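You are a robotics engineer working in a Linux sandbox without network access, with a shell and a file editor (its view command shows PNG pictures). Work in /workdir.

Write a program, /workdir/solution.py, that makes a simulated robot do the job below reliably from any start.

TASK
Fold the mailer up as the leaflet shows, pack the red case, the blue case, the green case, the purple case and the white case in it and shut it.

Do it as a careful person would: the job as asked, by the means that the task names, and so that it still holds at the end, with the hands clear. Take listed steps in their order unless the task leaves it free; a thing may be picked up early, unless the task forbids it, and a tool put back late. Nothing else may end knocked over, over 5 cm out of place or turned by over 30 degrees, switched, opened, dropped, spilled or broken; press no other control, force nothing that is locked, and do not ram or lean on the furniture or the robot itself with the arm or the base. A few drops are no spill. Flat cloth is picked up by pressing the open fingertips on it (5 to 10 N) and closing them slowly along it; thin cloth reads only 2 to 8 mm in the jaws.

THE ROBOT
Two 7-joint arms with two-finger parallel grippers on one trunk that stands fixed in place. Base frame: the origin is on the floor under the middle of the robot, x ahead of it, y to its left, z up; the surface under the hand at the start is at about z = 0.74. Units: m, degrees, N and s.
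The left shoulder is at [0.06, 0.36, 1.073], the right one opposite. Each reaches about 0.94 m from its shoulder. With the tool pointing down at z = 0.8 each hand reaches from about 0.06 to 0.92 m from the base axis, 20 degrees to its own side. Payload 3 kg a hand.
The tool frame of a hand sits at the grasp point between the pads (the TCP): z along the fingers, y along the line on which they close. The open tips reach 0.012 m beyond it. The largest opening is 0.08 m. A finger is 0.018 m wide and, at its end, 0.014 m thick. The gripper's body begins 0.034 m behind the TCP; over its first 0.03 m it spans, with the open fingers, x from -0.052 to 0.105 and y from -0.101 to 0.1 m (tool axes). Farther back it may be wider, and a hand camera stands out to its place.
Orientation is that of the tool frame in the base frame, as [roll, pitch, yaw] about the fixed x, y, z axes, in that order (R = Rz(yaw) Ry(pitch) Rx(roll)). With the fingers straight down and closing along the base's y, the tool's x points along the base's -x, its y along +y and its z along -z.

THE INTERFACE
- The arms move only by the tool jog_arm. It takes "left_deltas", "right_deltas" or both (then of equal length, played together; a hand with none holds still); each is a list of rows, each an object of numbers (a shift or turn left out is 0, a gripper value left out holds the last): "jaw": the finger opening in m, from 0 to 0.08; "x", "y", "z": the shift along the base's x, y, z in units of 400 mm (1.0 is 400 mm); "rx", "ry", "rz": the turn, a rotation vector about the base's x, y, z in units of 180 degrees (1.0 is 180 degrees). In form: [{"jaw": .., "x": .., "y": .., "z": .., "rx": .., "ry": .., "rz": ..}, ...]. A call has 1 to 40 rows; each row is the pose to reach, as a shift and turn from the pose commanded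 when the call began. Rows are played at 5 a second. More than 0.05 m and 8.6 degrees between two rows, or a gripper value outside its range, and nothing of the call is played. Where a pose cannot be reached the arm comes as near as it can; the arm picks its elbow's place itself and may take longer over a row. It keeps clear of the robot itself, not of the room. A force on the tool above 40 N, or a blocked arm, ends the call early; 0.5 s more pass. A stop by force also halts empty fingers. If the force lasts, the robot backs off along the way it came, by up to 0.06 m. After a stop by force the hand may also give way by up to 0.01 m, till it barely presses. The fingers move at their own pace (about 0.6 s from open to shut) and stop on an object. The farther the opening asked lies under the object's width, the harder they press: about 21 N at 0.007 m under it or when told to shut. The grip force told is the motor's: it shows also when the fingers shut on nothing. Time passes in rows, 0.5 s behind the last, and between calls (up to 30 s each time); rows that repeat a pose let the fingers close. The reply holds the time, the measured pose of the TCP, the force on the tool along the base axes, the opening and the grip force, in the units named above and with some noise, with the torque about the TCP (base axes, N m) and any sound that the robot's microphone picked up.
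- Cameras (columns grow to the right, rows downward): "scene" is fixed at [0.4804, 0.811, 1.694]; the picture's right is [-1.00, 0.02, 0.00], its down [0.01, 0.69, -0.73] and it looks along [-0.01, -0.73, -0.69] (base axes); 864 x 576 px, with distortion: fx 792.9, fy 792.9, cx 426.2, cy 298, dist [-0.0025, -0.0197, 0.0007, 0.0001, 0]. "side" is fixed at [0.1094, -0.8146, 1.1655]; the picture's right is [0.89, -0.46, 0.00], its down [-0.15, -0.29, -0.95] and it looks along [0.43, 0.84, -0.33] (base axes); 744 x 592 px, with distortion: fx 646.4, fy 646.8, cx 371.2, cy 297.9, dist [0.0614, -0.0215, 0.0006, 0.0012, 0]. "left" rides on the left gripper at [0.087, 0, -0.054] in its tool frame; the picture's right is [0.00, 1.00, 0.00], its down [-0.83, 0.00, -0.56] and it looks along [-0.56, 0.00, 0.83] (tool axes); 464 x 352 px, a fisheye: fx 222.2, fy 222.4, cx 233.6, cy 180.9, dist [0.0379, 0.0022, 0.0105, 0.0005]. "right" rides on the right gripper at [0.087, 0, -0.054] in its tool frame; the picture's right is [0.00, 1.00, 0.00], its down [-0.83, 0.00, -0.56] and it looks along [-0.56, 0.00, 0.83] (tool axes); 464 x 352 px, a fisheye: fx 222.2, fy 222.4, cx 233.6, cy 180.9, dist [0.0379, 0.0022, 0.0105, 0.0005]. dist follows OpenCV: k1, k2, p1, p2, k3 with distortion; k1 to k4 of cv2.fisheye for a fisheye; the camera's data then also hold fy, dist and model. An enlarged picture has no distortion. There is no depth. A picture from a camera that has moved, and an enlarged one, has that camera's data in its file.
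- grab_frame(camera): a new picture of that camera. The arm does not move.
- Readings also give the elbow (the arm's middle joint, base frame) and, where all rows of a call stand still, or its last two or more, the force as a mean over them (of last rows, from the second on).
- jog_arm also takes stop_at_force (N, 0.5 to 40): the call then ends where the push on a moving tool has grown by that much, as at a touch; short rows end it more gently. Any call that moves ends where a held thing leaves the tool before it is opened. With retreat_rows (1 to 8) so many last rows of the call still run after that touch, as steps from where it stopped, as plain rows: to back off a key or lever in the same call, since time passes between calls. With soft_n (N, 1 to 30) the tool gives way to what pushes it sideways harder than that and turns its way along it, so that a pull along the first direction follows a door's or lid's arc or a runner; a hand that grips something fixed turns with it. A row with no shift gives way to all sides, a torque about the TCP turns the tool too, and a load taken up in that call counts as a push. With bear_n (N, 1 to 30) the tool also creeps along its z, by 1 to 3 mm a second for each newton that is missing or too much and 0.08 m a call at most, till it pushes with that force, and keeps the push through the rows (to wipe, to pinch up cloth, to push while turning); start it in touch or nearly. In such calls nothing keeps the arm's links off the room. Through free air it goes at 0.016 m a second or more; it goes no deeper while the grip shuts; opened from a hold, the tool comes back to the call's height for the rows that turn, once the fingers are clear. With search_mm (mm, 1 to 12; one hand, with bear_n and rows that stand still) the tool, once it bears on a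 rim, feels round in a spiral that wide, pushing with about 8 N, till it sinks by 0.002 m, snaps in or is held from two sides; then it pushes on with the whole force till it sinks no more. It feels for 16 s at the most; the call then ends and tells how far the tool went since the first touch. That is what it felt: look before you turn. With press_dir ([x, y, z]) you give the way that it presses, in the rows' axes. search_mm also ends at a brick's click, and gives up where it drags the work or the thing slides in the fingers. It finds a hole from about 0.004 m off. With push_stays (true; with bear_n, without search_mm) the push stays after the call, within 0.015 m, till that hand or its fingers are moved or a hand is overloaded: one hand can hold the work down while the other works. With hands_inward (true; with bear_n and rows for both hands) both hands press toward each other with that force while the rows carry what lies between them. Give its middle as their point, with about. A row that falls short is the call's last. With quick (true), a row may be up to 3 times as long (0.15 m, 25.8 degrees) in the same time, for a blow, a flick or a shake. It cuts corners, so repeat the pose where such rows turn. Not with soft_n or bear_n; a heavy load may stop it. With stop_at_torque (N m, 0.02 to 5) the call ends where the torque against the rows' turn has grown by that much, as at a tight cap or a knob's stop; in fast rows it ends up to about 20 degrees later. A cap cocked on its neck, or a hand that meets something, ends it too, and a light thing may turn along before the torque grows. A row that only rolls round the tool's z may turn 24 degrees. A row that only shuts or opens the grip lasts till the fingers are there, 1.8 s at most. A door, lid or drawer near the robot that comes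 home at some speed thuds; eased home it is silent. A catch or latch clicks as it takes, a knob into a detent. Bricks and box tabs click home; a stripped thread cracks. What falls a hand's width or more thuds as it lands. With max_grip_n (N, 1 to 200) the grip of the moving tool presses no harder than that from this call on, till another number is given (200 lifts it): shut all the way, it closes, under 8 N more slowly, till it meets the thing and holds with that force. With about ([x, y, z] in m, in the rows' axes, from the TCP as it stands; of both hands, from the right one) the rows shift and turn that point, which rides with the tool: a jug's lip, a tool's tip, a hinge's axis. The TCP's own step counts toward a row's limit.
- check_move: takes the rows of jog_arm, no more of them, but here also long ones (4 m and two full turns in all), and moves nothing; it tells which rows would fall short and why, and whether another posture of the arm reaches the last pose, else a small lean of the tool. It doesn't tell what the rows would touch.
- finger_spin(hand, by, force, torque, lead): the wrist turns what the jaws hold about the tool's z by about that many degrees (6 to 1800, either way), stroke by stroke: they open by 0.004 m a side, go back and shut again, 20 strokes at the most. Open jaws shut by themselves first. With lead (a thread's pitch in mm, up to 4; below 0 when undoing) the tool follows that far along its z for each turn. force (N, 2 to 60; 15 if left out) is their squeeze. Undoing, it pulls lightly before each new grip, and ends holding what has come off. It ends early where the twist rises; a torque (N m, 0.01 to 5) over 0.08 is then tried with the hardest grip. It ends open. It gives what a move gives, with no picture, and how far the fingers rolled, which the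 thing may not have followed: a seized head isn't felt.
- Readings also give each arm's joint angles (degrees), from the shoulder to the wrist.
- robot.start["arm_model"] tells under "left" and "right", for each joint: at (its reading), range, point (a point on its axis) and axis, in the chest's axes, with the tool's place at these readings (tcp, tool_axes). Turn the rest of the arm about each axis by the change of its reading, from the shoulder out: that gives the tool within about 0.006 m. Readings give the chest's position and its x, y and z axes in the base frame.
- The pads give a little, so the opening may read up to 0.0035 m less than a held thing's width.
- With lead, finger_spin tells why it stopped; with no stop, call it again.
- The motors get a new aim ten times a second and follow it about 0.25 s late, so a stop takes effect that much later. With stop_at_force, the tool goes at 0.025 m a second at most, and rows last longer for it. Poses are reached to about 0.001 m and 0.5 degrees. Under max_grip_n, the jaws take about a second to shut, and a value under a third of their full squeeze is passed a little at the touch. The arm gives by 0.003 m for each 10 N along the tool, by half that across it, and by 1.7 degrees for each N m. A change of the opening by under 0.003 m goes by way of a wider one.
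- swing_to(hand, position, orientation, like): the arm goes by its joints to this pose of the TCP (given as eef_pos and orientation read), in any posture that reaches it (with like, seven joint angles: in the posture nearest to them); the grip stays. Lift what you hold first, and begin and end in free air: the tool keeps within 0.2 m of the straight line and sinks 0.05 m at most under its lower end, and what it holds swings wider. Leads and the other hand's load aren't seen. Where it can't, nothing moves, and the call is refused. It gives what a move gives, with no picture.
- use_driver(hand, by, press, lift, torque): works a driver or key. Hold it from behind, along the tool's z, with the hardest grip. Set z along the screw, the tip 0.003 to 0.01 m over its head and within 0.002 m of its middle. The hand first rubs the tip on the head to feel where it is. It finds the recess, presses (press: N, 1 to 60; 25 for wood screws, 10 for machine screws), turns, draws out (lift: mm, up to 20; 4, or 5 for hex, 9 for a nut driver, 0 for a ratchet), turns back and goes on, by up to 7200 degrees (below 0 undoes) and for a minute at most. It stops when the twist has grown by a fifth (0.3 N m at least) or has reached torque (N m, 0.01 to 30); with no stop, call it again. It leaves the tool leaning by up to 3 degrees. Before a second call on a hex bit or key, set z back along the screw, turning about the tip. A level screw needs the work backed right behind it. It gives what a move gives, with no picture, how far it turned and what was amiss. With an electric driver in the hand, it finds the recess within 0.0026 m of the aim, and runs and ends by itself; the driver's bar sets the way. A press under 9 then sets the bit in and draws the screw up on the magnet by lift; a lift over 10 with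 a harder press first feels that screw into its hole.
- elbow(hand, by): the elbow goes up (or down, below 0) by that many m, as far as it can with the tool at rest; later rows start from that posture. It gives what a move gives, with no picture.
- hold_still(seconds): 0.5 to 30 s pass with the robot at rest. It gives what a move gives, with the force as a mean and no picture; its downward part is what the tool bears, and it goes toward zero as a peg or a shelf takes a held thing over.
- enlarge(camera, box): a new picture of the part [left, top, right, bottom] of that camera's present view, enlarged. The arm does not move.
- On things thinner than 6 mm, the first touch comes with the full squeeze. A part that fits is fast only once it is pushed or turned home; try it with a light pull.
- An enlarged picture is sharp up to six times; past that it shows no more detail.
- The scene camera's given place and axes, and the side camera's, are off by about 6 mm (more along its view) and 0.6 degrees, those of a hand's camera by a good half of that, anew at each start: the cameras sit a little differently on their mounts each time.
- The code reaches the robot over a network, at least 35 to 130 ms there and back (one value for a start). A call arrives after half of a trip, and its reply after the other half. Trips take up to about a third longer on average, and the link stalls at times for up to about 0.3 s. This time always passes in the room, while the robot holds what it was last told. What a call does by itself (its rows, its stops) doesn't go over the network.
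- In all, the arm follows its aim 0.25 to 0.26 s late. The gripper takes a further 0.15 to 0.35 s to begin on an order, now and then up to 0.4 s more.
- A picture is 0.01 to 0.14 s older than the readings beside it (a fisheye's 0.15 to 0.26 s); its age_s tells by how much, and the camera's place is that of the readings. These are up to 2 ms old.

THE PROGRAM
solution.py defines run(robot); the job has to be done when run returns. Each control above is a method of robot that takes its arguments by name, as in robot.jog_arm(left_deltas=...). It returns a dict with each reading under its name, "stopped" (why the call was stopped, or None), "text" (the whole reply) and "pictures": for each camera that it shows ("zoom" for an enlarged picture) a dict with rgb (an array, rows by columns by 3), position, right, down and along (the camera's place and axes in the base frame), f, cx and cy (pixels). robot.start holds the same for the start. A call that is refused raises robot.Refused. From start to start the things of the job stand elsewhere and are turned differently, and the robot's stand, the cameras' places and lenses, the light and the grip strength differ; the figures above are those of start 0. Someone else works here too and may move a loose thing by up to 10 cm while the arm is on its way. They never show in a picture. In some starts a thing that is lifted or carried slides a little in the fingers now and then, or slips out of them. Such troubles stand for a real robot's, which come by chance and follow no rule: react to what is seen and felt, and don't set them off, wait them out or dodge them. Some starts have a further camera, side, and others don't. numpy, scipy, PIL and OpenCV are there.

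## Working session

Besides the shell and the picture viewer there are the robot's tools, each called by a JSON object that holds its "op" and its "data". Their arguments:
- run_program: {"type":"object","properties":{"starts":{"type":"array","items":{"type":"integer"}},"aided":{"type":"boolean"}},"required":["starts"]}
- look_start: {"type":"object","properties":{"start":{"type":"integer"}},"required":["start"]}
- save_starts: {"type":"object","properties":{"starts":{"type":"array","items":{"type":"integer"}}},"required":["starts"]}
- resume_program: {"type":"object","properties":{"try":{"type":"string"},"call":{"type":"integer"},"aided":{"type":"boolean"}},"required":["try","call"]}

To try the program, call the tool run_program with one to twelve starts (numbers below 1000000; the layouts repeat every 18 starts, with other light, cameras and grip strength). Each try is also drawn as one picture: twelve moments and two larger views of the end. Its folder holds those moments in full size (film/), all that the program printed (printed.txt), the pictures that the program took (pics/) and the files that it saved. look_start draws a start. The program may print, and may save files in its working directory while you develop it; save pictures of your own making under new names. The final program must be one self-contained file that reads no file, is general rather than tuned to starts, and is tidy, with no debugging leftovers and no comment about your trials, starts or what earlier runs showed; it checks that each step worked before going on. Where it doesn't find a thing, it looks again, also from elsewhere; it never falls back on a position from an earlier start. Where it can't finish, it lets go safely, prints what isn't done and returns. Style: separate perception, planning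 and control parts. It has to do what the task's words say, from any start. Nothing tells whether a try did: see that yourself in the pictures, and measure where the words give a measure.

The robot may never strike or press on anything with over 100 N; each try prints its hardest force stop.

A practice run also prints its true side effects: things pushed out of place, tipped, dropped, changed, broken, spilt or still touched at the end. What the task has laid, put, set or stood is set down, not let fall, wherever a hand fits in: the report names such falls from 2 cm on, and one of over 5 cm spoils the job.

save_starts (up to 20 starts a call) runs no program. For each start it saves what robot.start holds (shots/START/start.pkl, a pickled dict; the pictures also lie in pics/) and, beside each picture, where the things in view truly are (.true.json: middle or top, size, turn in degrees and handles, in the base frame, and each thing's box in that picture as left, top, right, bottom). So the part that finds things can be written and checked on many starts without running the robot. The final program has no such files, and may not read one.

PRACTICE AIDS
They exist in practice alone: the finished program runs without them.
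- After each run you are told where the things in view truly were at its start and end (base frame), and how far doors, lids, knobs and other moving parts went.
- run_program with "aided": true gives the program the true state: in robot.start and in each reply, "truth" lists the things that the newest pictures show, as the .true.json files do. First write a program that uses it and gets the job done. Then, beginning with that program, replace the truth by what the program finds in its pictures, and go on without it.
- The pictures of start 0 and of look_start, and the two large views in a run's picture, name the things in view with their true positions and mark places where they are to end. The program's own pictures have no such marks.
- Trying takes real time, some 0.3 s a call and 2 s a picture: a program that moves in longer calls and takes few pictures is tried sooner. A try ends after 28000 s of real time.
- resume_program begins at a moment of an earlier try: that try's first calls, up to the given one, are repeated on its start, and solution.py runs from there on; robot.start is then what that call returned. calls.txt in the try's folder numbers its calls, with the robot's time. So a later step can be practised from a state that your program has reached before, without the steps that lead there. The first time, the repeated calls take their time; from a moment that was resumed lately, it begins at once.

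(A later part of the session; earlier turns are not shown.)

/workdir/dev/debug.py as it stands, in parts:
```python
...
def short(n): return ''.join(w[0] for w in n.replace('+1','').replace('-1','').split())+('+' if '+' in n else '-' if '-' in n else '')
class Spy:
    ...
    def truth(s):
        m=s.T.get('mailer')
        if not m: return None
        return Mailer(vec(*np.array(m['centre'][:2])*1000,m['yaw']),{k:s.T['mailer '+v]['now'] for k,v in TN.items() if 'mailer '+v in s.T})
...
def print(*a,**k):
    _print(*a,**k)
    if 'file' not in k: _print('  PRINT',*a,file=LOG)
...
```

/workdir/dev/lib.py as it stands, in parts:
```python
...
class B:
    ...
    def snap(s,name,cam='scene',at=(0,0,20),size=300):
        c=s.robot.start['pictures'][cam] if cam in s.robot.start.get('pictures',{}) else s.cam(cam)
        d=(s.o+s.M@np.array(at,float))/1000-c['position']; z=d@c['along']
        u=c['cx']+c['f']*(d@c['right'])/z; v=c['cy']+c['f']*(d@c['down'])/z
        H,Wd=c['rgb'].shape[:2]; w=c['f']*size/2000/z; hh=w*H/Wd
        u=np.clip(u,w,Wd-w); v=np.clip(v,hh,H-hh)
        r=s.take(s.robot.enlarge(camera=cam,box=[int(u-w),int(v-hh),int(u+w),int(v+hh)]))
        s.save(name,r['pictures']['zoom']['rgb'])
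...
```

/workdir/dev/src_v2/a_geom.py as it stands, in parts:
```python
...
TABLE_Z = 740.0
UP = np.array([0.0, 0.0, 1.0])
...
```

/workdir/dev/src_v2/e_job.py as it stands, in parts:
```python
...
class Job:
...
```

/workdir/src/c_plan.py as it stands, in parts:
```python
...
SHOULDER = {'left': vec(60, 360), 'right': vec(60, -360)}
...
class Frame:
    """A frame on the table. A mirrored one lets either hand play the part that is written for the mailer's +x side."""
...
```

View /workdir/runs/099_start110/film.png

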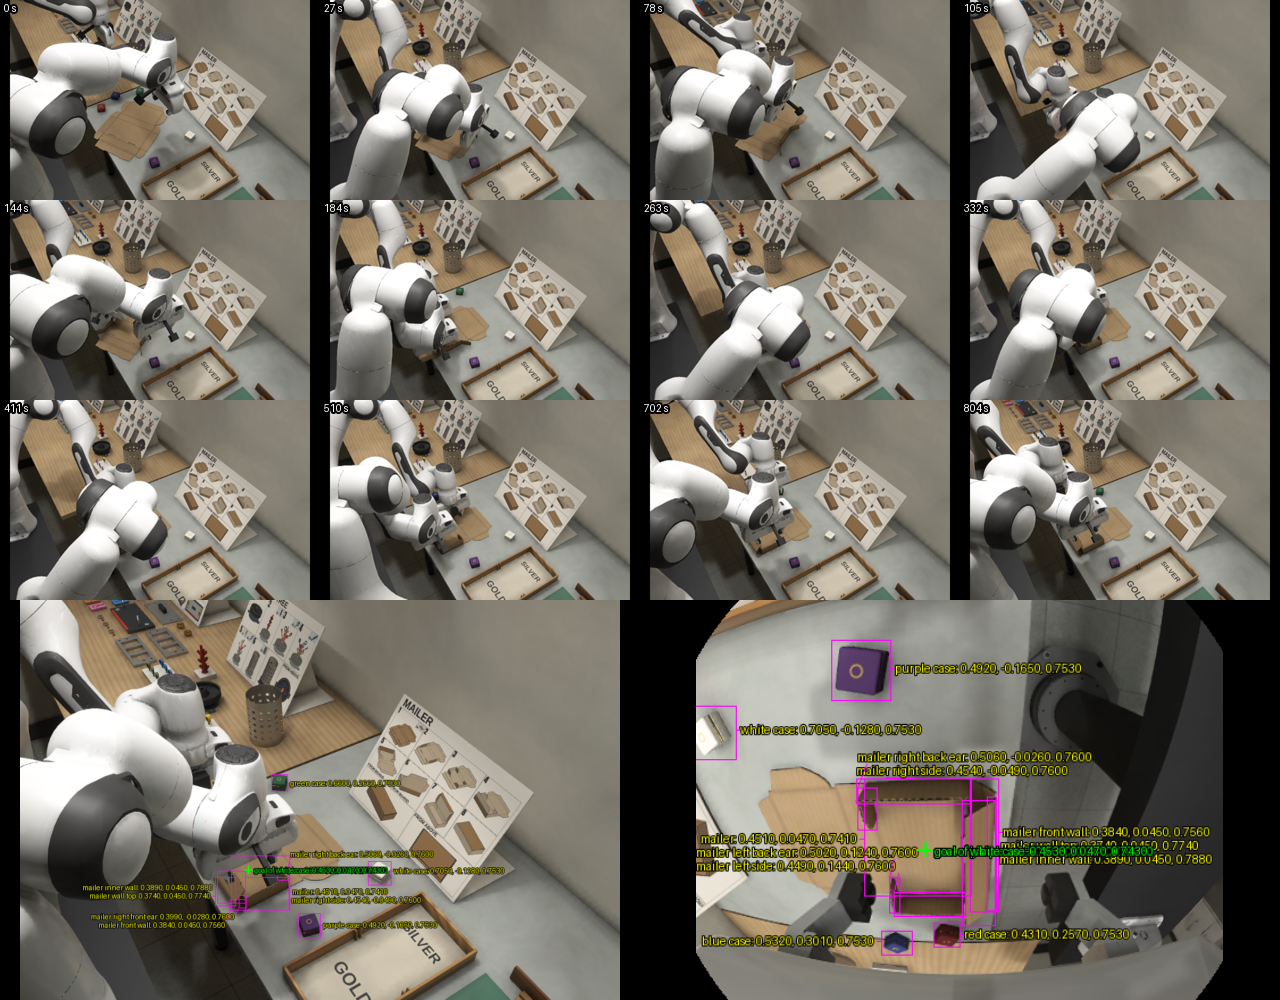

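```bash
cd /workdir; cat dev/x_jam.py; ./mk dev 4; ./lg 098_start70 4 | cut -c1-150 | head -90
```

```text
_piw=press_inner_wall; _J=[]
def press_inner_wall(hand,creased):
    if _J: return _piw(hand,creased)
    _J.append(1)
    for z in 32,28,24,20: hand.go(*[astride_front(z,np.interp(z,(28,33),(0,8)))]*3,step=2,max_grip_n=200)
    hand.go(*[astride_front(z,0).opened(48) for z in (20,20,20,14,10,8,5)]); hand.go(*[astride_front(5,0)]*3); log('  JAM')
== 098_start70
#### 4 folding and latching the front wall (call 155, 379 s)
157 386s swing_elbow<pin J[[-42, 36, 62, 120, -35, 44, -47], [10, 17, 19, 118, -7, 46, -56]] | 
159 390s descend<lower |l -64,85.3,21.1 F-1,1,1 j79.8/0 | 
160 392s feel_for<touch |l -64,85.2,16.6 F0,-0,0 j79.8/0 |  touch
161 395s hold_down<hold_down |l -65,85.5,15.9 F-1,-6,21 j78.9/0 | 
163 401s descend<lower |l y85.2 F23 |r 62,-178.2,-6.3 F-0,-0,-0 j27.8/0 | 
164 405s raise_front<fold_front |l y85.3 F24 |r 63,-166.2,-6.2 F-1,-2,0 j27.6/0 |  touch
165 411s raise_front<fold_front |l y87.0 F23 |r 63,-146.6,49.3 F0,-3,-0 j27.1/0 | fw=25 wt=10 iw=8 bw=3 M0.3,1.6,-87 t2
166 415s raise_front<fold_front |l y85.1 F22 |r 62,-81.3,78.5 F-0,-2,-1 j27.2/0 | fw=90 wt=7 iw=6 bw=0 fe+=90 M0.3,-0.2,-86 t0
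167 420s wait<raise_front |l y87.5 F22 | 
168 422s raise_front<fold_front |l y85.4 F24 |r 62,-67.9,74.8 F2,-6,1 j26.8/0 | wt=20 iw=12 fe+=106
169 424s raise_front<fold_front |l y85.3 F24 |r 63,-58.0,67.0 F2,-6,2 j26.9/0 | wt=41
170 426s raise_front<fold_front |l y85.2 F24 |r 62,-53.3,58.4 F2,-4,3 j26.9/0 | wt=59
171 428s raise_front<fold_front |l y85.3 F25 |r 62,-50.1,49.4 F2,-3,7 j27.0/0 | wt=83 iw=9
172 430s raise_front<fold_front |l y85.2 F24 |r 62,-47.6,54.5 F0,-3,2 j34.0/0 | wt=69 iw=5 fe+=98
173 431s press_inner_wall<fold_front |l y85.2 F24 |r 62,-44.3,48.2 F0,-1,4 j33.9/0 | wt=87 iw=8 fe+=95
174 433s press_inner_wall<fold_front |l y85.2 F24 |r 62,-41.1,42.3 F-1,-0,5 j34.2/0 | wt=98 iw=10
175 435s press_inner_wall<fold_front |l y85.2 F24 |r 62,-40.9,40.0 F-1,-0,7 j34.1/0 | iw=14
176 436s press_inner_wall<fold_front |l y85.2 F24 |r 62,-40.2,35.8 F-0,0,7 j34.4/0 | iw=21
177 440s press_inner_wall<fold_front |l y85.1 F25 |r 63,-40.1,18.8 F1,3,2 j48.5/2 | iw=23 fe+=90
178 441s press_inner_wall<fold_front |l y84.8 F22 |r 63,-40.3,17.9 F-2,5,1 j39.4/28 | fw=87 iw=29
  JAM
179 443s squeeze_front<fold_front |l y84.4 F23 |r 62,-41.8,17.6 F-3,8,-0 j38.7/27 | wt=95 iw=32 M-0.3,-2.1,-87 t0
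180 444s squeeze_front<fold_front |l y84.1 F23 |r 62,-47.1,15.7 F-4,6,-0 j30.7/22 | fw=84 wt=59 iw=86
181 446s squeeze_front<fold_front |l y85.3 F24 |r 62,-46.7,15.6 F-6,7,0 j27.6/25 | wt=43 iw=104
182 447s squeeze_front<fold_front |l y85.0 F24 |r 61,-47.7,15.8 F-6,9,-0 j27.8/23 | wt=40 iw=107
183 449s squeeze_front<fold_front |l y84.4 F25 |r 61,-48.8,16.3 F-6,10,-0 j26.3/28 | wt=36 iw=112 M-1.0,-2.2,-88 t0
184 451s squeeze_front<fold_front |l y84.0 F26 |r 61,-49.8,16.7 F-8,14,-0 j26.2/26 | fw=86 wt=32 iw=116
185 452s squeeze_front<fold_front |l y85.1 F25 |r 61,-48.3,17.5 F-9,13,0 j25.8/26 |  M-0.5,-1.5,-88 t1
186 455s squeeze_front<fold_front |l y83.8 F27 |r 61,-50.9,18.3 F-11,17,-0 j25.5/25 | wt=30 iw=118 M-0.2,-3.5,-88 t1
187 457s squeeze_front<fold_front |l y85.4 F27 |r 60,-49.1,17.5 F-10,13,-0 j25.7/25 | 
188 459s squeeze_front<fold_front |l y84.5 F29 |r 60,-51.8,19.2 F-13,19,-2 j25.3/24 |  M-0.9,-4.3,-89 t2
  PRINT Looking again: the inner wall did not come up against the front wall
189 462s grip<let_go |l y169.7 F23 |r 484,36.0,17.8 F0,1,-1 j43.4/1 | fw=62 wt=45 iw=71 M530.0,101.0,-88 t0
190 464s let_go<fold_front |l y170.0 F24 |r 475,32.7,109.3 F1,-0,0 j43.6/0 | 
194 470s swing_elbow<raise_elbows J[[3, 0, 14, 146, 1, 34, -74], [-1, 17, 38, 127, -16, 41, -42]] | 
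  FIT 2v matched 0.97 cpu 1.4 err [ 0.4 -0.6  0.3] fw=50/53 wt=56/45 iw=54/70
196 476s swing_elbow<pin J[[-43, 35, 62, 121, -34, 43, -48], [-6, 8, 40, 132, -8, 42, -51]] | 
198 480s descend<lower |l -64,85.6,19.9 F0,-1,0 j79.7/0 | 
199 482s feel_for<touch |l -65,85.5,16.7 F0,-0,0 j79.7/0 |  touch
200 484s hold_down<hold_down |l -65,85.8,16.0 F-3,-6,21 j79.2/0 | 
202 489s descend<lower |l y85.6 F25 |r 63,-68.7,58.0 F-1,-0,0 j80.0/0 | 
203 493s raise_creased_front<fold_front |l y86.1 F23 |r 62,-36.2,66.6 F0,-4,-0 j80.0/0 | fw=86 M0.4,0.9,-88 t0
204 496s raise_creased_front<fold_front |l y86.6 F22 |r 62,-59.6,47.9 F0,-2,0 j19.9/0 | fw=82 M1.3,2.2,-87 t0
205 497s raise_creased_front<fold_front |l y85.5 F21 |r 62,-53.9,48.3 F-1,-2,-1 j20.0/1 | wt=50
206 499s press_inner_wall<press_inner_wall |l y85.5 F24 |r 62,-51.7,46.4 F-0,-2,2 j20.0/1 | wt=60
207 500s press_inner_wall<press_inner_wall |l y85.5 F24 |r 61,-48.7,41.4 F-1,-1,3 j20.0/2 | fw=86 wt=65 iw=78
208 502s press_inner_wall<press_inner_wall |l y85.5 F23 |r 62,-48.3,38.7 F-1,-1,4 j20.0/2 | wt=68 iw=80
209 503s press_inner_wall<press_inner_wall |l y85.5 F24 |r 62,-47.4,33.0 F0,-1,3 j20.0/2 | wt=71 iw=83
210 505s press_inner_wall<press_inner_wall |l y85.5 F23 |r 62,-46.7,32.9 F3,-3,17 j20.3/2 | fw=89
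211 508s press_inner_wall<press_inner_wall |l y85.6 F24 |r 63,-54.2,51.4 F-0,-2,-2 j20.3/1 | fw=81 wt=56 iw=71 M0.9,1.1,-87 t2
212 510s press_inner_wall<press_inner_wall |l y85.4 F23 |r 62,-50.5,46.6 F1,-3,2 j20.3/2 | fw=85 M0.9,1.0,-87 t0
213 511s press_inner_wall<press_inner_wall |l y85.5 F23 |r 62,-48.6,42.1 F-0,-2,3 j20.1/2 | wt=64 iw=77
214 513s press_inner_wall<press_inner_wall |l y85.5 F23 |r 62,-47.3,37.8 F-0,-2,4 j20.0/2 | fw=89 wt=68 iw=80
215 514s press_inner_wall<press_inner_wall |l y85.5 F23 |r 62,-46.8,33.9 F-1,-2,3 j20.0/2 | wt=70
216 516s press_inner_wall<press_inner_wall |l y85.5 F23 |r 62,-46.8,28.1 F0,-2,3 j20.0/1 | wt=72 iw=85
217 517s press_inner_wall<press_inner_wall |l y85.5 F23 |r 62,-46.7,21.8 F1,-2,3 j20.1/2 | iw=88
218 519s press_inner_wall<press_inner_wall |l y85.5 F23 |r 62,-47.0,18.5 F-0,-2,3 j20.1/2 | wt=75
219 520s squeeze_front<fold_front |l y85.5 F24 |r 62,-50.0,18.0 F-1,2,1 j14.8/1 | wt=71 iw=102
220 522s squeeze_front<fold_front |l y85.5 F23 |r 62,-52.2,17.7 F-3,2,0 j8.9/29 | wt=69 iw=111
221 524s fold_front |l -169,59.7,163.5 F-0,0,-1 j80.0/0 | fe-=90
222 526s latch_front<fold_front |r 62,-52.2,17.6 F1,-1,5 j9.1/15 | 
223 527s latch_front<fold_front |r 62,-52.1,17.6 F1,-3,11 j9.1/15 | 
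224 528s latch_front<fold_front |r 62,-52.1,17.5 F1,-3,12 j9.1/11 | 
225 530s latch_front<fold_front |r 61,-52.0,16.9 F3,-4,14 j9.1/12 | wt=76 iw=105
226 531s latch_front<fold_front |r 61,-51.4,15.2 F2,-2,13 j9.2/9 | wt=78 iw=102
227 532s latch_front<fold_front |r 61,-51.4,15.2 F-1,-1,14 j9.2/9 | 
228 533s latch_front<fold_front |r 61,-51.3,15.1 F-0,-2,14 j9.2/6 | 
229 534s latch_front<fold_front |r 61,-51.3,15.1 F1,-3,19 j9.1/14 | 
230 536s latch_front<fold_front |r 62,-52.5,16.9 F-1,-1,0 j9.1/14 | 
231 538s grip<latch_front |r 62,-52.4,17.0 F0,0,-0 j24.6/0 | 
232 540s latch_front<fold_front |r 62,-27.6,22.1 F0,-0,-0 j80.0/0 |  M1.1,6.1,-87 t0
236 546s swing_elbow<raise_elbows J[[-9, 0, 26, 147, -1, 33, -72], [-19, 23, 57, 127, -29, 43, -33]] | 
237 548s swing_elbow<raise_elbows J[[-9, 0, 26, 147, -1, 33, -73], [26, 13, 12, 129, -4, 38, -50]] | 
  FIT 2v matched 0.99 cpu 1.5 err [ 0.3 -0.6  0.6] fw=90/89 wt=80/78 iw=97/101
239 554s descend<lower |r 53,-53.4,58.9 F-1,-0,-0 j0.0/20 | 
240 557s press_tabs<fold_front |r 53,-52.4,53.3 F-0,1,2 j0.0/20 | wt=81 iw=98 heard: click, click touch
241 558s press_tabs<fold_front |r 53,-53.1,69.9 F-0,-1,-1 j0.0/20 | 
243 562s descend<lower |r -53,-52.9,57.5 F-1,-1,-0 j0.0/20 | 
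244 566s press_tabs<fold_front |r -53,-52.4,53.4 F-1,-1,1 j0.0/20 |  touch
245 567s press_tabs<fold_front |r -52,-53.6,70.3 F-1,0,-0 j0.0/20 | 
  FIT 2v matched 0.98 cpu 2.2 err [-0.6  0.3 -0.2] fw=91/89 wt=79/81 iw=97/98
```

{"op": "run_program", "data": {"starts": [110,108], "aided": true}}

```text
start 110: the program ran to its end; ended at 422 s after 181 calls; force stops 0; side effects: none; picture: runs/100_start110/film.png
truly, at the start (base frame, m): mailer middle [0.475, 0.051, 0.741], turned -59.0 degrees; red case middle [0.431, 0.257, 0.753], turned 66.0 degrees; mailer inside top [0.477, 0.052, 0.743], turned -59.0 degrees; blue case middle [0.532, 0.301, 0.753], turned 43.0 degrees; green case middle [0.66, 0.266, 0.753], turned 142.0 degrees; purple case middle [0.492, -0.165, 0.753], turned 76.0 degrees; white case middle [0.705, -0.128, 0.753], turned -162.0 degrees; mailer right side middle [0.535, -0.048, 0.741], turned to 0.0 degrees (shut 90.0, open 0.0); mailer right front ear middle [0.469, -0.087, 0.741], turned to 0.0 degrees (shut 90.0, open 0.0); mailer right back ear middle [0.598, -0.009, 0.741], turned to 0.0 degrees (shut 90.0, open 0.0); claw ring pattern middle [0.561, 0.487, 0.766], turned -99.0 degrees; mailer left lid wing middle [0.548, 0.217, 0.741], turned to 0.0 degrees (shut 90.0, open 0.0); wooden cloth tray middle [0.564, -0.32, 0.76], turned -90.0 degrees; mailer right lid wing middle [0.656, 0.036, 0.741], turned to 0.0 degrees (shut 90.0, open 0.0); mailer front wall middle [0.411, 0.012, 0.741], turned to -0.0 degrees (shut 90.0, open 0.0); mailer left back ear middle [0.48, 0.188, 0.741], turned to 0.0 degrees (shut 90.0, open 0.0)
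truly, at the end (base frame, m): mailer middle [0.45, 0.052, 0.741], turned -92.0 degrees; red case middle [0.431, 0.257, 0.753], turned 66.0 degrees; mailer inside top [0.452, 0.052, 0.743], turned -92.0 degrees; blue case middle [0.532, 0.301, 0.753], turned 43.0 degrees; green case middle [0.66, 0.266, 0.753], turned 142.0 degrees; purple case middle [0.492, -0.165, 0.753], turned 76.0 degrees; white case middle [0.705, -0.128, 0.753], turned -162.0 degrees; mailer right side middle [0.447, -0.044, 0.76], turned to 90.8 degrees (shut 90.0, open 0.0); mailer left side middle [0.454, 0.148, 0.76], turned to 92.0 degrees (shut 90.0, open 0.0); mailer left front ear middle [0.399, 0.127, 0.759], turned to 89.5 degrees (shut 90.0, open 0.0); mailer right front ear middle [0.395, -0.019, 0.76], turned to 89.5 degrees (shut 90.0, open 0.0); mailer wall top middle [0.397, 0.054, 0.779], turned to 80.1 degrees (shut 90.0, open 0.0); mailer right back ear middle [0.499, -0.024, 0.759], turned to 95.4 degrees (shut 90.0, open 0.0); mailer left back ear middle [0.504, 0.125, 0.759], turned to 96.4 degrees (shut 90.0, open 0.0); mailer inner wall middle [0.401, 0.054, 0.762], turned to 98.6 degrees (shut 90.0, open 0.0); mailer front wall middle [0.394, 0.054, 0.76], turned to 89.3 degrees (shut 90.0, open 0.0)
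truly, parts that move: mailer right side turns from 90 (shut) to 0 (open) degrees: 0 at the start, 0 to 155.3 on the way, 90.8 at the end; mailer right front ear turns from 90 (shut) to 0 (open) degrees: 0 at the start, -62.6 to 144.3 on the way, 89.5 at the end; mailer right back ear turns from 90 (shut) to 0 (open) degrees: 0 at the start, -62.5 to 165 on the way, 95.4 at the end; mailer left lid wing turns from 90 (shut) to 0 (open) degrees: 0 at the start, 0 to 0.3 on the way, 0.3 at the end; mailer right lid wing turns from 90 (shut) to 0 (open) degrees: 0 at the start, 0 to 0 on the way, -0 at the end; mailer front wall turns from 90 (shut) to 0 (open) degrees: -0 at the start, -0 to 91.7 on the way, 89.3 at the end; mailer left back ear turns from 90 (shut) to 0 (open) degrees: 0 at the start, -70.5 to 166.2 on the way, 96.4 at the end; mailer lid turns from 90 (shut) to 0 (open) degrees: -0 at the start, -0.1 to -0 on the way, -0.1 at the end

start 108: the program ran to its end; ended at 447 s after 189 calls; force stops 0; side effects: none; picture: runs/100_start108/film.png
truly, at the start (base frame, m): mailer middle [0.489, -0.114, 0.741], turned -69.0 degrees; red case middle [0.492, 0.09, 0.753], turned -16.0 degrees; mailer inside top [0.49, -0.113, 0.743], turned -69.0 degrees; blue case middle [0.728, 0.063, 0.753], turned -87.0 degrees; green case middle [0.41, 0.102, 0.753], turned -126.0 degrees; purple case middle [0.701, -0.251, 0.753], turned 151.0 degrees; white case middle [0.586, -0.291, 0.753], turned -14.0 degrees; mailer right front ear middle [0.459, -0.248, 0.741], turned to 0.0 degrees (shut 90.0, open 0.0); mailer right side middle [0.53, -0.222, 0.741], turned to 0.0 degrees (shut 90.0, open 0.0); mailer right back ear middle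 [0.599, -0.194, 0.741], turned to 0.0 degrees (shut 90.0, open 0.0); mailer front wall middle [0.418, -0.141, 0.741], turned to -0.0 degrees (shut 90.0, open 0.0); mailer wall top middle [0.398, -0.149, 0.741], turned to -0.0 degrees (shut 90.0, open 0.0); mailer inner wall middle [0.378, -0.157, 0.741], turned to -0.0 degrees (shut 90.0, open 0.0); wooden cloth tray middle [0.564, -0.42, 0.76], turned -90.0 degrees; mailer back wall middle [0.559, -0.087, 0.741], turned to -0.0 degrees (shut 90.0, open 0.0); mailer left lid wing middle [0.589, 0.037, 0.741], turned to 0.0 degrees (shut 90.0, open 0.0)
truly, at the end (base frame, m): mailer middle [0.448, -0.073, 0.741], turned -90.0 degrees; red case middle [0.505, 0.12, 0.753], turned 0.0 degrees; mailer inside top [0.45, -0.073, 0.743], turned -90.0 degrees; blue case middle [0.728, 0.063, 0.753], turned -87.0 degrees; green case middle [0.418, 0.162, 0.753], turned -131.0 degrees; purple case middle [0.701, -0.251, 0.753], turned 151.0 degrees; white case middle [0.586, -0.291, 0.753], turned -14.0 degrees; mailer right side middle [0.448, -0.169, 0.76], turned to 91.6 degrees (shut 90.0, open 0.0); mailer left side middle [0.449, 0.023, 0.76], turned to 90.5 degrees (shut 90.0, open 0.0); mailer left front ear middle [0.395, 0.001, 0.76], turned to 89.5 degrees (shut 90.0, open 0.0); mailer right front ear middle [0.395, -0.146, 0.759], turned to 89.5 degrees (shut 90.0, open 0.0); mailer wall top middle [0.395, -0.073, 0.779], turned to 80.4 degrees (shut 90.0, open 0.0); mailer right back ear middle [0.499, -0.148, 0.759], turned to 95.2 degrees (shut 90.0, open 0.0); mailer left back ear middle [0.5, 0.002, 0.76], turned to 94.1 degrees (shut 90.0, open 0.0); mailer inner wall middle [0.399, -0.073, 0.762], turned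 to 98.3 degrees (shut 90.0, open 0.0); mailer front wall middle [0.392, -0.073, 0.76], turned to 89.2 degrees (shut 90.0, open 0.0)
truly, parts that move: mailer right front ear turns from 90 (shut) to 0 (open) degrees: 0 at the start, -66.4 to 153.9 on the way, 89.5 at the end; mailer right side turns from 90 (shut) to 0 (open) degrees: 0 at the start, 0 to 156.5 on the way, 91.6 at the end; mailer right back ear turns from 90 (shut) to 0 (open) degrees: 0 at the start, -66.3 to 163.9 on the way, 95.2 at the end; mailer front wall turns from 90 (shut) to 0 (open) degrees: -0 at the start, -0 to 91.6 on the way, 89.2 at the end; mailer wall top turns from 90 (shut) to 0 (open) degrees: -0 at the start, -0 to 99.1 on the way, 80.4 at the end; mailer inner wall turns from 90 (shut) to 0 (open) degrees: -0 at the start, -0 to 112.4 on the way, 98.3 at the end; mailer back wall turns from 90 (shut) to 0 (open) degrees: -0 at the start, -0 to 2.1 on the way, 0.1 at the end; mailer left lid wing turns from 90 (shut) to 0 (open) degrees: 0 at the start, 0 to 0 on the way, -0 at the end
```

```bash
cd /workdir; ./lg 100_start110 4 | cut -c1-150 | sed -E 's/\|[lr] y[0-9.]+ F[0-9]+ //'; ./lg 100_start108 4 | cut -c1-150| sed -E 's/\|[lr] y[0-9.]+ F[0-9]+ //' | sed -n 8,32p; awk 'NR>=136 && NR<=245{printf "%s:%s%s ",$1,$2,($4=="jog_arm"?"":$4)}' runs/099_start110/calls.txt; echo; echo;  awk 'NR>=145 && NR<=285{printf "%s:%s%s ",$1,$2,($4=="jog_arm"?"":$4)}' runs/099_start108/calls.txt
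```

```text
== 100_start110
#### 4 folding and latching the front wall (call 140, 332 s)
142 337s swing_elbow<pin J[[-43, 29, 69, 131, -33, 39, -44], [8, 1, 20, 139, -1, 40, -61]] | 
144 341s descend<lower |l -63,85.5,19.9 F1,-0,-0 j79.7/0 | 
145 343s feel_for<touch |l -65,85.9,16.4 F0,-0,-0 j79.7/0 |  touch
146 345s hold_down<hold_down |l -65,86.1,15.8 F-3,-5,21 j80.1/0 | 
148 352s descend<lower |r 61,-178.2,-5.8 F-0,-1,0 j27.9/0 | 
149 356s raise_front<fold_front |r 62,-165.9,-7.5 F0,-1,0 j27.8/0 |  touch
150 361s raise_front<fold_front |r 62,-146.2,48.7 F-0,-3,-2 j27.7/0 | fw=27 wt=10 iw=8 bw=2 M0.2,0.8,-91 t2
151 366s raise_front<fold_front |r 61,-80.1,78.7 F0,-1,-1 j27.9/0 | fw=90 wt=7 iw=6 fe+=90
152 371s wait<raise_front | 
153 373s raise_front<fold_front |r 62,-67.9,74.4 F0,-5,2 j27.6/0 | wt=21 iw=12 fe+=104 M-0.0,0.5,-91 t0
154 375s raise_front<fold_front |r 62,-58.6,66.1 F0,-6,1 j27.6/0 | wt=43 bw=0 s+=87 fe+=107
155 377s raise_front<fold_front |r 62,-53.3,57.5 F1,-5,2 j27.5/0 | wt=60
156 379s raise_front<fold_front |r 61,-50.8,49.5 F1,-4,8 j27.9/0 | wt=82 iw=9
157 380s raise_front<fold_front |r 61,-47.4,53.7 F0,-2,2 j33.8/0 | wt=70 iw=6 fe+=95
158 382s press_inner_wall<fold_front |r 61,-44.0,47.2 F0,-2,5 j33.9/0 | wt=87 iw=9 fe+=93
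159 384s press_inner_wall<fold_front |r 62,-40.3,42.4 F0,-0,5 j33.9/0 | wt=98 s+=90
160 386s press_inner_wall<fold_front |r 62,-40.4,38.4 F1,-0,7 j33.8/0 | iw=17
161 387s press_inner_wall<fold_front |r 62,-40.0,34.6 F-0,-0,7 j33.8/0 | iw=23 fe+=91
162 389s press_inner_wall<fold_front |r 62,-41.2,28.0 F0,-1,8 j30.8/4 | iw=36
163 391s press_inner_wall<fold_front |r 62,-41.4,22.5 F-0,-1,7 j31.0/3 | iw=43
164 392s press_inner_wall<fold_front |r 62,-41.5,19.1 F0,-1,6 j30.9/3 | iw=46
165 394s squeeze_front<fold_front |r 63,-44.1,18.3 F-0,-1,5 j40.3/1 | fw=87 wt=95 LEFT3
166 396s squeeze_front<fold_front |r 62,-47.2,17.4 F3,0,1 j24.5/8 | iw=60
167 397s squeeze_front<fold_front |r 61,-48.2,18.6 F2,2,2 j22.6/17 | wt=92 iw=66
168 399s squeeze_front<fold_front |r 61,-50.3,18.5 F-1,4,2 j18.9/19 | wt=81 iw=82 M-1.7,-1.7,-92 t0
169 401s squeeze_front<fold_front |r 61,-54.0,18.2 F-0,-1,2 j9.3/28 | fw=90 wt=72 iw=108
170 403s fold_front |l -169,61.0,167.8 F0,0,-1 j79.7/0 |  M-1.7,0.1,-92 t0
171 404s latch_front<fold_front |r 61,-53.9,17.9 F2,-1,9 j8.9/15 | 
172 406s latch_front<fold_front |r 61,-53.6,17.3 F2,-4,14 j9.0/14 | wt=79 iw=102
173 407s latch_front<fold_front |r 61,-53.5,16.8 F2,-3,14 j9.1/11 |  heard: click, click
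174 408s latch_front<fold_front |r 62,-52.9,16.9 F-0,-0,1 j9.1/11 | 
175 409s grip<latch_front |r 61,-52.9,17.1 F0,0,0 j24.7/0 | iw=99
176 411s latch_front<fold_front |r 61,-28.0,22.3 F0,0,-0 j79.7/0 | 
180 419s swing_elbow<raise_elbows J[[28, -9, -1, 157, 0, 32, -63], [-54, 11, 91, 146, -20, 36, -36]] | 
181 422s swing_elbow<raise_elbows J[[28, -9, -1, 158, 0, 32, -63], [17, 0, 22, 146, 0, 34, -51]] | 
  FIT 2v matched 0.98 cpu 0.4 err [ 1.4 -0.2  0.2] fe+=83/90 fw=87/89 wt=82/80 iw=97/99
158 381s raise_front<fold_front |l 61,-164.9,-5.8 F1,-1,-1 j27.9/0 |  touch
159 387s raise_front<fold_front |l 62,-146.0,49.5 F2,-3,-2 j27.4/0 | fw=28 wt=9 iw=8 bw=2 M0.3,2.3,-90 t2
160 391s raise_front<fold_front |l 62,-80.3,78.7 F-2,-2,-0 j28.1/0 | fw=90 wt=7 bw=0 fe-=90 M0.3,1.1,-90 t0
161 397s wait<raise_front | iw=5
162 399s raise_front<fold_front |l 62,-67.4,74.6 F1,-4,3 j27.8/0 | wt=21 iw=12 fe-=101
163 401s raise_front<fold_front |l 62,-58.2,67.4 F1,-5,2 j27.8/0 | wt=40 s-=88 fe-=106
164 402s raise_front<fold_front |l 62,-55.4,62.6 F5,-11,15 j27.4/0 | wt=47 fe-=97
165 404s raise_front<fold_front |l 62,-49.9,49.6 F3,-2,7 j28.2/0 | wt=82 iw=9 fe-=92
166 406s raise_front<fold_front |l 62,-46.4,54.5 F-0,-2,2 j33.7/0 | wt=69 iw=5
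167 408s press_inner_wall<fold_front |l 61,-43.6,48.1 F-0,0,4 j34.2/0 | wt=87 iw=8 fe-=90
168 410s press_inner_wall<fold_front |l 62,-40.6,42.7 F-1,-0,5 j33.9/0 | wt=98 iw=11
169 412s press_inner_wall<fold_front |l 61,-40.6,38.7 F-0,-1,8 j33.9/0 | iw=17
170 413s press_inner_wall<fold_front |l 62,-39.7,35.1 F-1,-0,7 j34.3/0 | iw=22 s-=90
171 415s press_inner_wall<fold_front |l 61,-41.0,29.9 F1,0,7 j30.4/1 | iw=35
172 417s press_inner_wall<fold_front |l 62,-41.1,22.9 F-1,-0,6 j30.7/2 | iw=43
173 418s press_inner_wall<fold_front |l 61,-41.0,19.3 F-0,0,5 j30.2/2 | iw=46
174 420s squeeze_front<fold_front |l 62,-43.8,20.3 F-0,0,3 j26.3/0 | wt=95 iw=57 LEFT3
175 421s squeeze_front<fold_front |l 62,-44.8,19.2 F0,1,9 j23.3/7 | iw=63
176 423s squeeze_front<fold_front |l 62,-46.2,19.5 F2,3,9 j20.1/17 | wt=84 iw=78
177 425s squeeze_front<fold_front |l 62,-49.2,20.0 F1,3,9 j15.1/9 | wt=74 iw=96
178 427s squeeze_front<fold_front |l 61,-51.5,19.6 F0,1,8 j8.8/44 | wt=68 iw=112 M0.3,2.0,-90 t0
179 429s fold_front |l y-51.9 F8 |r -171,60.1,168.1 F-0,-0,0 j79.5/0 | 
180 430s latch_front<fold_front |l 62,-52.1,18.6 F2,-0,13 j9.1/15 | wt=76 iw=105
181 432s latch_front<fold_front |l 62,-52.0,17.9 F3,-1,18 j9.1/15 | wt=81 iw=100 heard: click, click
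182 433s latch_front<fold_front |l 62,-52.0,17.9 F1,-1,5 j9.1/15 | 
136:333.3 137:335.3 138:337.1 139:338.7 140:340.3 141:342.1 142:343.7 143:345.6 144:346.8 145:348.5 146:349.7 147:350.9 148:352.9 149:354.9 150:356.9 151:358.9 152:360.9 153:363.3 154:365.4 155:367.5 156:370.3 157:370.4grab_frame 158:370.5grab_frame 159:374.7swing_to 160:378.2swing_to 161:380.8 162:383.6swing_to 163:385.4 164:387.6 165:390.1 166:392.5 167:395.3 168:396.7 169:400.9 170:403.5 171:405.1 172:406.5 173:408.1 174:409.7 175:411.3 176:412.9 177:414.5 178:417.9 179:419.7 180:421.3 181:422.9 182:424.5 183:426.1 184:427.7 185:429.1 186:432.6 187:434.4 188:436.0 189:437.6 190:439.2 191:440.8 192:442.4 193:445.6 194:447.6 195:449.3 196:450.9 197:452.5 198:454.1 199:455.7 200:458.9 201:460.0 202:461.6 203:463.2 204:464.8 205:466.4 206:468.0 207:469.8 208:473.1 209:474.5 210:477.3 211:477.4grab_frame 212:477.5grab_frame 213:481.6swing_to 214:484.3 215:487.1swing_to 216:488.9 217:491.1 218:493.4 219:495.8 220:498.6 221:500.2 222:504.2 223:506.8 224:508.4 225:509.9 226:511.5 227:513.1 228:514.7 229:516.3 230:517.9 231:521.1 232:522.9 233:524.5 234:526.1 235:527.7 236:529.3 237:531.1 238:532.5 239:536.0 240:537.9 241:539.5 242:541.1 243:542.7 244:544.3 245:546.1 

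145:344.3 146:346.0 147:349.0 148:350.0 149:351.4 150:354.1 151:354.3grab_frame 152:354.4grab_frame 153:358.0swing_to 154:360.3 155:362.8swing_to 156:364.6 157:366.9 158:369.2 159:371.6 160:374.7 161:377.9 162:382.4 163:387.9 164:392.2 165:397.8hold_still 166:399.8 167:401.9 168:403.7 169:405.6 170:407.2 171:409.2 172:411.1 173:412.7 174:414.4 175:416.7 176:418.5 177:420.0 178:421.5 179:422.6 180:425.1 181:427.1 182:428.3 183:429.3 184:430.9 185:433.0 186:435.9 187:436.0grab_frame 188:436.2grab_frame 189:438.8swing_to 190:443.8swing_to 191:446.5 192:449.6swing_to 193:451.4 194:453.6 195:455.9 196:458.3 197:460.6 198:462.2 199:465.3 200:470.9hold_still 201:472.1 202:473.4 203:474.4 204:475.4 205:477.1 206:479.2 207:480.8 208:482.8 209:484.5 210:486.5 211:488.2 212:490.2 213:491.8 214:493.8 215:495.5 216:496.9 217:499.8 218:499.9grab_frame 219:500.0grab_frame 220:504.3swing_to 221:507.1 222:510.1swing_to 223:512.0 224:514.2 225:516.4 226:518.9 227:521.7 228:523.1 229:527.4 230:530.0 231:531.6 232:533.1 233:535.4 234:537.5 235:539.9 236:542.0 237:544.6 238:546.0 239:547.3 240:549.2 241:551.0 242:552.6 243:554.1 244:555.3 245:556.5 246:557.8 247:559.4 248:561.3 249:564.1 250:564.2grab_frame 251:564.4grab_frame 252:567.9swing_to 253:572.3swing_to 254:575.4 255:577.9swing_to 256:579.7 257:581.9 258:584.3 259:586.8 260:589.4 261:591.9 262:594.2 263:596.7 264:598.5 265:600.0 266:605.8 267:607.0 268:608.5 269:612.9 270:616.0 271:626.6hold_still 272:629.3 273:630.7 274:633.5 275:633.7grab_frame 276:633.8grab_frame 277:636.0swing_to 278:638.5 279:641.1swing_to 280:643.0 281:645.2 282:647.5 283:649.9 284:652.3 285:654.8 
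```

```bash
cd /workdir; cat > dev/x_probe.py <<'EOF'

def run(robot):
    global SPY
    SPY=Spy(robot,0); SPY.job=job=Job(SPY)
    for c in 'left','right','scene': SPY.grab_frame(camera=c)
    r=SPY.hold_still(seconds=0.5); m=SPY.truth()
    print(m.pose,' '.join(f'{short(k)}={v:.0f}' for k,v in m.folds.items()))
    fr=Frame(m.pose)
    for h in SHOULDER: print(h,fr.turn.T@(np.array(r[h+'_eef_pos'])*1000-TABLE_Z*UP-fr.origin),fr.turn.T@np.array(r[h+'_wrist_force']),r[h+'_opening'],r[h+'_grasp_force'],r[h+'_joint angles'])
    SPY.snap('a','side',(0,-50,30),260); SPY.snap('b','scene',(0,-50,30),260)
EOF
./mk dev 4 dev/x_probe.py;  awk 'NR>=118 && NR<=140{printf "%s:%s%s ",$1,$2,($4=="jog_arm"?"":$4)}' runs/099_start110/calls.txt
```

```text
118:282.2grab_frame 119:284.4swing_to 120:286.9 121:289.6swing_to 122:291.4 123:293.6 124:295.6 125:298.0 126:301.2 127:304.4 128:308.8 129:314.2 130:318.4 131:324.0hold_still 132:326.0 133:328.0 134:329.9 135:331.7 136:333.3 137:335.3 138:337.1 139:338.7 140:340.3 
```

{"op": "resume_program", "data": {"try": "099_start110", "call": 153, "aided": true}}

```text
start 110: the program ran to its end; ended at 365 s after 8 calls; force stops 0; side effects: parcel is still touched; parcel front is still touched; parcel lid is still touched; parcel inner is still touched; picture: runs/101_start110/film.png
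truly, at the start (base frame, m): mailer middle [0.475, 0.051, 0.741], turned -59.0 degrees; red case middle [0.431, 0.257, 0.753], turned 66.0 degrees; mailer inside top [0.477, 0.052, 0.743], turned -59.0 degrees; blue case middle [0.532, 0.301, 0.753], turned 43.0 degrees; green case middle [0.66, 0.266, 0.753], turned 142.0 degrees; purple case middle [0.492, -0.165, 0.753], turned 76.0 degrees; white case middle [0.705, -0.128, 0.753], turned -162.0 degrees; mailer right side middle [0.535, -0.048, 0.741], turned to 0.0 degrees (shut 90.0, open 0.0); mailer right front ear middle [0.469, -0.087, 0.741], turned to 0.0 degrees (shut 90.0, open 0.0); mailer right back ear middle [0.598, -0.009, 0.741], turned to 0.0 degrees (shut 90.0, open 0.0); claw ring pattern middle [0.561, 0.487, 0.766], turned -99.0 degrees; mailer left lid wing middle [0.548, 0.217, 0.741], turned to 0.0 degrees (shut 90.0, open 0.0); wooden cloth tray middle [0.564, -0.32, 0.76], turned -90.0 degrees; mailer right lid wing middle [0.656, 0.036, 0.741], turned to 0.0 degrees (shut 90.0, open 0.0); mailer front wall middle [0.411, 0.012, 0.741], turned to -0.0 degrees (shut 90.0, open 0.0); mailer left back ear middle [0.48, 0.188, 0.741], turned to 0.0 degrees (shut 90.0, open 0.0)
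truly, at the end (base frame, m): mailer middle [0.444, 0.051, 0.744], turned -91.0 degrees; red case middle [0.431, 0.257, 0.753], turned 66.0 degrees; blue case middle [0.532, 0.301, 0.753], turned 43.0 degrees; green case middle [0.66, 0.266, 0.753], turned 142.0 degrees; purple case middle [0.492, -0.165, 0.753], turned 76.0 degrees; white case middle [0.705, -0.128, 0.753], turned -162.0 degrees; mailer right front ear middle [0.39, -0.022, 0.765], turned to 87.6 degrees (shut 90.0, open 0.0); mailer left back ear middle [0.498, 0.126, 0.76], turned to 92.0 degrees (shut 90.0, open 0.0); mailer front wall middle [0.379, 0.052, 0.763], turned to 60.9 degrees (shut 90.0, open 0.0); mailer right side middle [0.443, -0.045, 0.763], turned to 90.3 degrees (shut 90.0, open 0.0); mailer back wall middle [0.519, 0.05, 0.741], turned to 2.8 degrees (shut 90.0, open 0.0); mailer wall top middle [0.373, 0.052, 0.783], turned to 65.0 degrees (shut 90.0, open 0.0); mailer inner wall middle [0.393, 0.052, 0.788], turned to 40.7 degrees (shut 90.0, open 0.0); mailer left lid wing middle [0.593, 0.154, 0.741], turned to 0.2 degrees (shut 90.0, open 0.0); mailer lid middle [0.589, 0.049, 0.742], turned to -0.1 degrees (shut 90.0, open 0.0); mailer left side middle [0.446, 0.148, 0.763], turned to 90.3 degrees (shut 90.0, open 0.0)
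truly, parts that move: mailer right side turns from 90 (shut) to 0 (open) degrees: 0 at the start, 0 to 157.1 on the way, 90.3 at the end; mailer right front ear turns from 90 (shut) to 0 (open) degrees: 0 at the start, -68.2 to 146.2 on the way, 87.6 at the end; mailer right back ear turns from 90 (shut) to 0 (open) degrees: 0 at the start, -68.1 to 159.6 on the way, 92.1 at the end; mailer left lid wing turns from 90 (shut) to 0 (open) degrees: 0 at the start, 0 to 0.2 on the way, 0.2 at the end; mailer right lid wing turns from 90 (shut) to 0 (open) degrees: 0 at the start, 0 to 0 on the way, -0 at the end; mailer front wall turns from 90 (shut) to 0 (open) degrees: -0 at the start, -0 to 91.2 on the way, 60.9 at the end; mailer left back ear turns from 90 (shut) to 0 (open) degrees: 0 at the start, -70.3 to 159.4 on the way, 92 at the end; mailer lid turns from 90 (shut) to 0 (open) degrees: -0 at the start, -0.1 to -0 on the way, -0.1 at the end
[444.  51. -91.] fw=61 wt=65 iw=41 bw=3 l=-0 s+=90 fe+=88 be-=92 w-=0
left [-64.3  85.3  16.3] [-0.5 -1.8 24.3] 0.0798 0.1 [-21.7, 44.4, 41.2, 126.5, -52.1, 25.0, -31.8]
right [ 62.  -54.6  19.1] [-3.7  4.8 -1.1] 0.0241 25.9 [-0.7, 37.2, 39.7, 134.1, -58.5, 27.2, -0.9]
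```

{"op": "resume_program", "data": {"try": "099_start108", "call": 182, "aided": true}}

```text
start 108: the program ran to its end; ended at 431 s after 8 calls; force stops 1, the hardest at 40 N; side effects: parcel is still touched; parcel inner is still touched; parcel lid is still touched; picture: runs/102_start108/film.png
truly, at the start (base frame, m): mailer middle [0.489, -0.114, 0.741], turned -69.0 degrees; red case middle [0.492, 0.09, 0.753], turned -16.0 degrees; mailer inside top [0.49, -0.113, 0.743], turned -69.0 degrees; blue case middle [0.728, 0.063, 0.753], turned -87.0 degrees; green case middle [0.41, 0.102, 0.753], turned -126.0 degrees; purple case middle [0.701, -0.251, 0.753], turned 151.0 degrees; white case middle [0.586, -0.291, 0.753], turned -14.0 degrees; mailer right front ear middle [0.459, -0.248, 0.741], turned to 0.0 degrees (shut 90.0, open 0.0); mailer right side middle [0.53, -0.222, 0.741], turned to 0.0 degrees (shut 90.0, open 0.0); mailer right back ear middle [0.599, -0.194, 0.741], turned to 0.0 degrees (shut 90.0, open 0.0); mailer front wall middle [0.418, -0.141, 0.741], turned to -0.0 degrees (shut 90.0, open 0.0); mailer wall top middle [0.398, -0.149, 0.741], turned to -0.0 degrees (shut 90.0, open 0.0); mailer inner wall middle [0.378, -0.157, 0.741], turned to -0.0 degrees (shut 90.0, open 0.0); wooden cloth tray middle [0.564, -0.42, 0.76], turned -90.0 degrees; mailer back wall middle [0.559, -0.087, 0.741], turned to -0.0 degrees (shut 90.0, open 0.0); mailer left lid wing middle [0.589, 0.037, 0.741], turned to 0.0 degrees (shut 90.0, open 0.0)
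truly, at the end (base frame, m): mailer middle [0.44, -0.069, 0.741], turned -91.0 degrees; red case middle [0.488, 0.12, 0.753], turned -1.0 degrees; blue case middle [0.728, 0.063, 0.753], turned -87.0 degrees; green case middle [0.388, 0.13, 0.753], turned -90.0 degrees; purple case middle [0.701, -0.251, 0.753], turned 151.0 degrees; white case middle [0.586, -0.291, 0.753], turned -14.0 degrees; mailer right back ear middle [0.492, -0.144, 0.759], turned to 90.0 degrees (shut 90.0, open 0.0); mailer front wall middle [0.383, -0.068, 0.76], turned to 89.1 degrees (shut 90.0, open 0.0); mailer inner wall middle [0.391, -0.068, 0.763], turned to 103.2 degrees (shut 90.0, open 0.0); mailer left side middle [0.441, 0.027, 0.76], turned to 91.7 degrees (shut 90.0, open 0.0); mailer wall top middle [0.386, -0.068, 0.78], turned to 70.6 degrees (shut 90.0, open 0.0); mailer back wall middle [0.515, -0.07, 0.741], turned to 0.1 degrees (shut 90.0, open 0.0); mailer right lid wing middle [0.586, -0.176, 0.742], turned to 0.2 degrees (shut 90.0, open 0.0); mailer lid middle [0.585, -0.071, 0.741], turned to -0.0 degrees (shut 90.0, open 0.0); mailer right side middle [0.439, -0.165, 0.76], turned to 91.4 degrees (shut 90.0, open 0.0); mailer left back ear middle [0.495, 0.005, 0.759], turned to 88.2 degrees (shut 90.0, open 0.0)
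truly, parts that move: mailer right front ear turns from 90 (shut) to 0 (open) degrees: 0 at the start, -67.8 to 150.3 on the way, 86.6 at the end; mailer right side turns from 90 (shut) to 0 (open) degrees: 0 at the start, 0 to 157 on the way, 91.4 at the end; mailer right back ear turns from 90 (shut) to 0 (open) degrees: 0 at the start, -67.7 to 155.2 on the way, 90 at the end; mailer front wall turns from 90 (shut) to 0 (open) degrees: -0 at the start, -0 to 91.6 on the way, 89.1 at the end; mailer wall top turns from 90 (shut) to 0 (open) degrees: -0 at the start, -0 to 99.2 on the way, 70.6 at the end; mailer inner wall turns from 90 (shut) to 0 (open) degrees: -0 at the start, -0 to 103.3 on the way, 103.2 at the end; mailer back wall turns from 90 (shut) to 0 (open) degrees: -0 at the start, -0 to 1.7 on the way, 0.1 at the end; mailer left lid wing turns from 90 (shut) to 0 (open) degrees: 0 at the start, 0 to 0 on the way, -0 at the end
[440. -69. -91.] fw=89 wt=71 iw=103 bw=0 l=-0 be+=90 w+=0 s-=92 fe-=90
left [-61.9 -52.1  19.2] [-0.4 -0.4  0. ] 0.0139 0.0 [6.1, 36.0, 35.3, 132.4, -51.1, 26.0, -6.6]
right [63.5 84.2 15.9] [ 3.2 -4.4 24.2] 0.0799 0.3 [-22.9, 42.3, 39.9, 129.4, -52.9, 23.1, -30.6]
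```

```bash
cd /workdir; ls runs/101_start110 runs/101_start110/pics; python3 - <<'EOF'
import cv2,glob,numpy as np
f=sorted(glob.glob('/workdir/runs/101_start110/s_*.png'))+sorted(glob.glob('/workdir/runs/101_start110/pics/*_left.png'))[-1:]+sorted(glob.glob('/workdir/runs/101_start110/pics/*_right.png'))[-1:]
im=[cv2.resize(cv2.imread(x),(700,520),interpolation=cv2.INTER_CUBIC) for x in f]
cv2.imwrite('/tmp/m.png',np.vstack([np.hstack(im[:2]),np.hstack(im[2:])]))
EOF
```

```text
runs/101_start110:
calls.txt
film
film.png
log.txt
pics
printed.txt
s_006.png
s_008.png
solution.py

runs/101_start110/pics:
188_left.json
188_left.png
189_right.json
189_right.png
190_scene.json
190_scene.png
192_side.json
192_side.png
193_zoom.json
193_zoom.png
194_scene.json
194_scene.png
195_zoom.json
195_zoom.png
```

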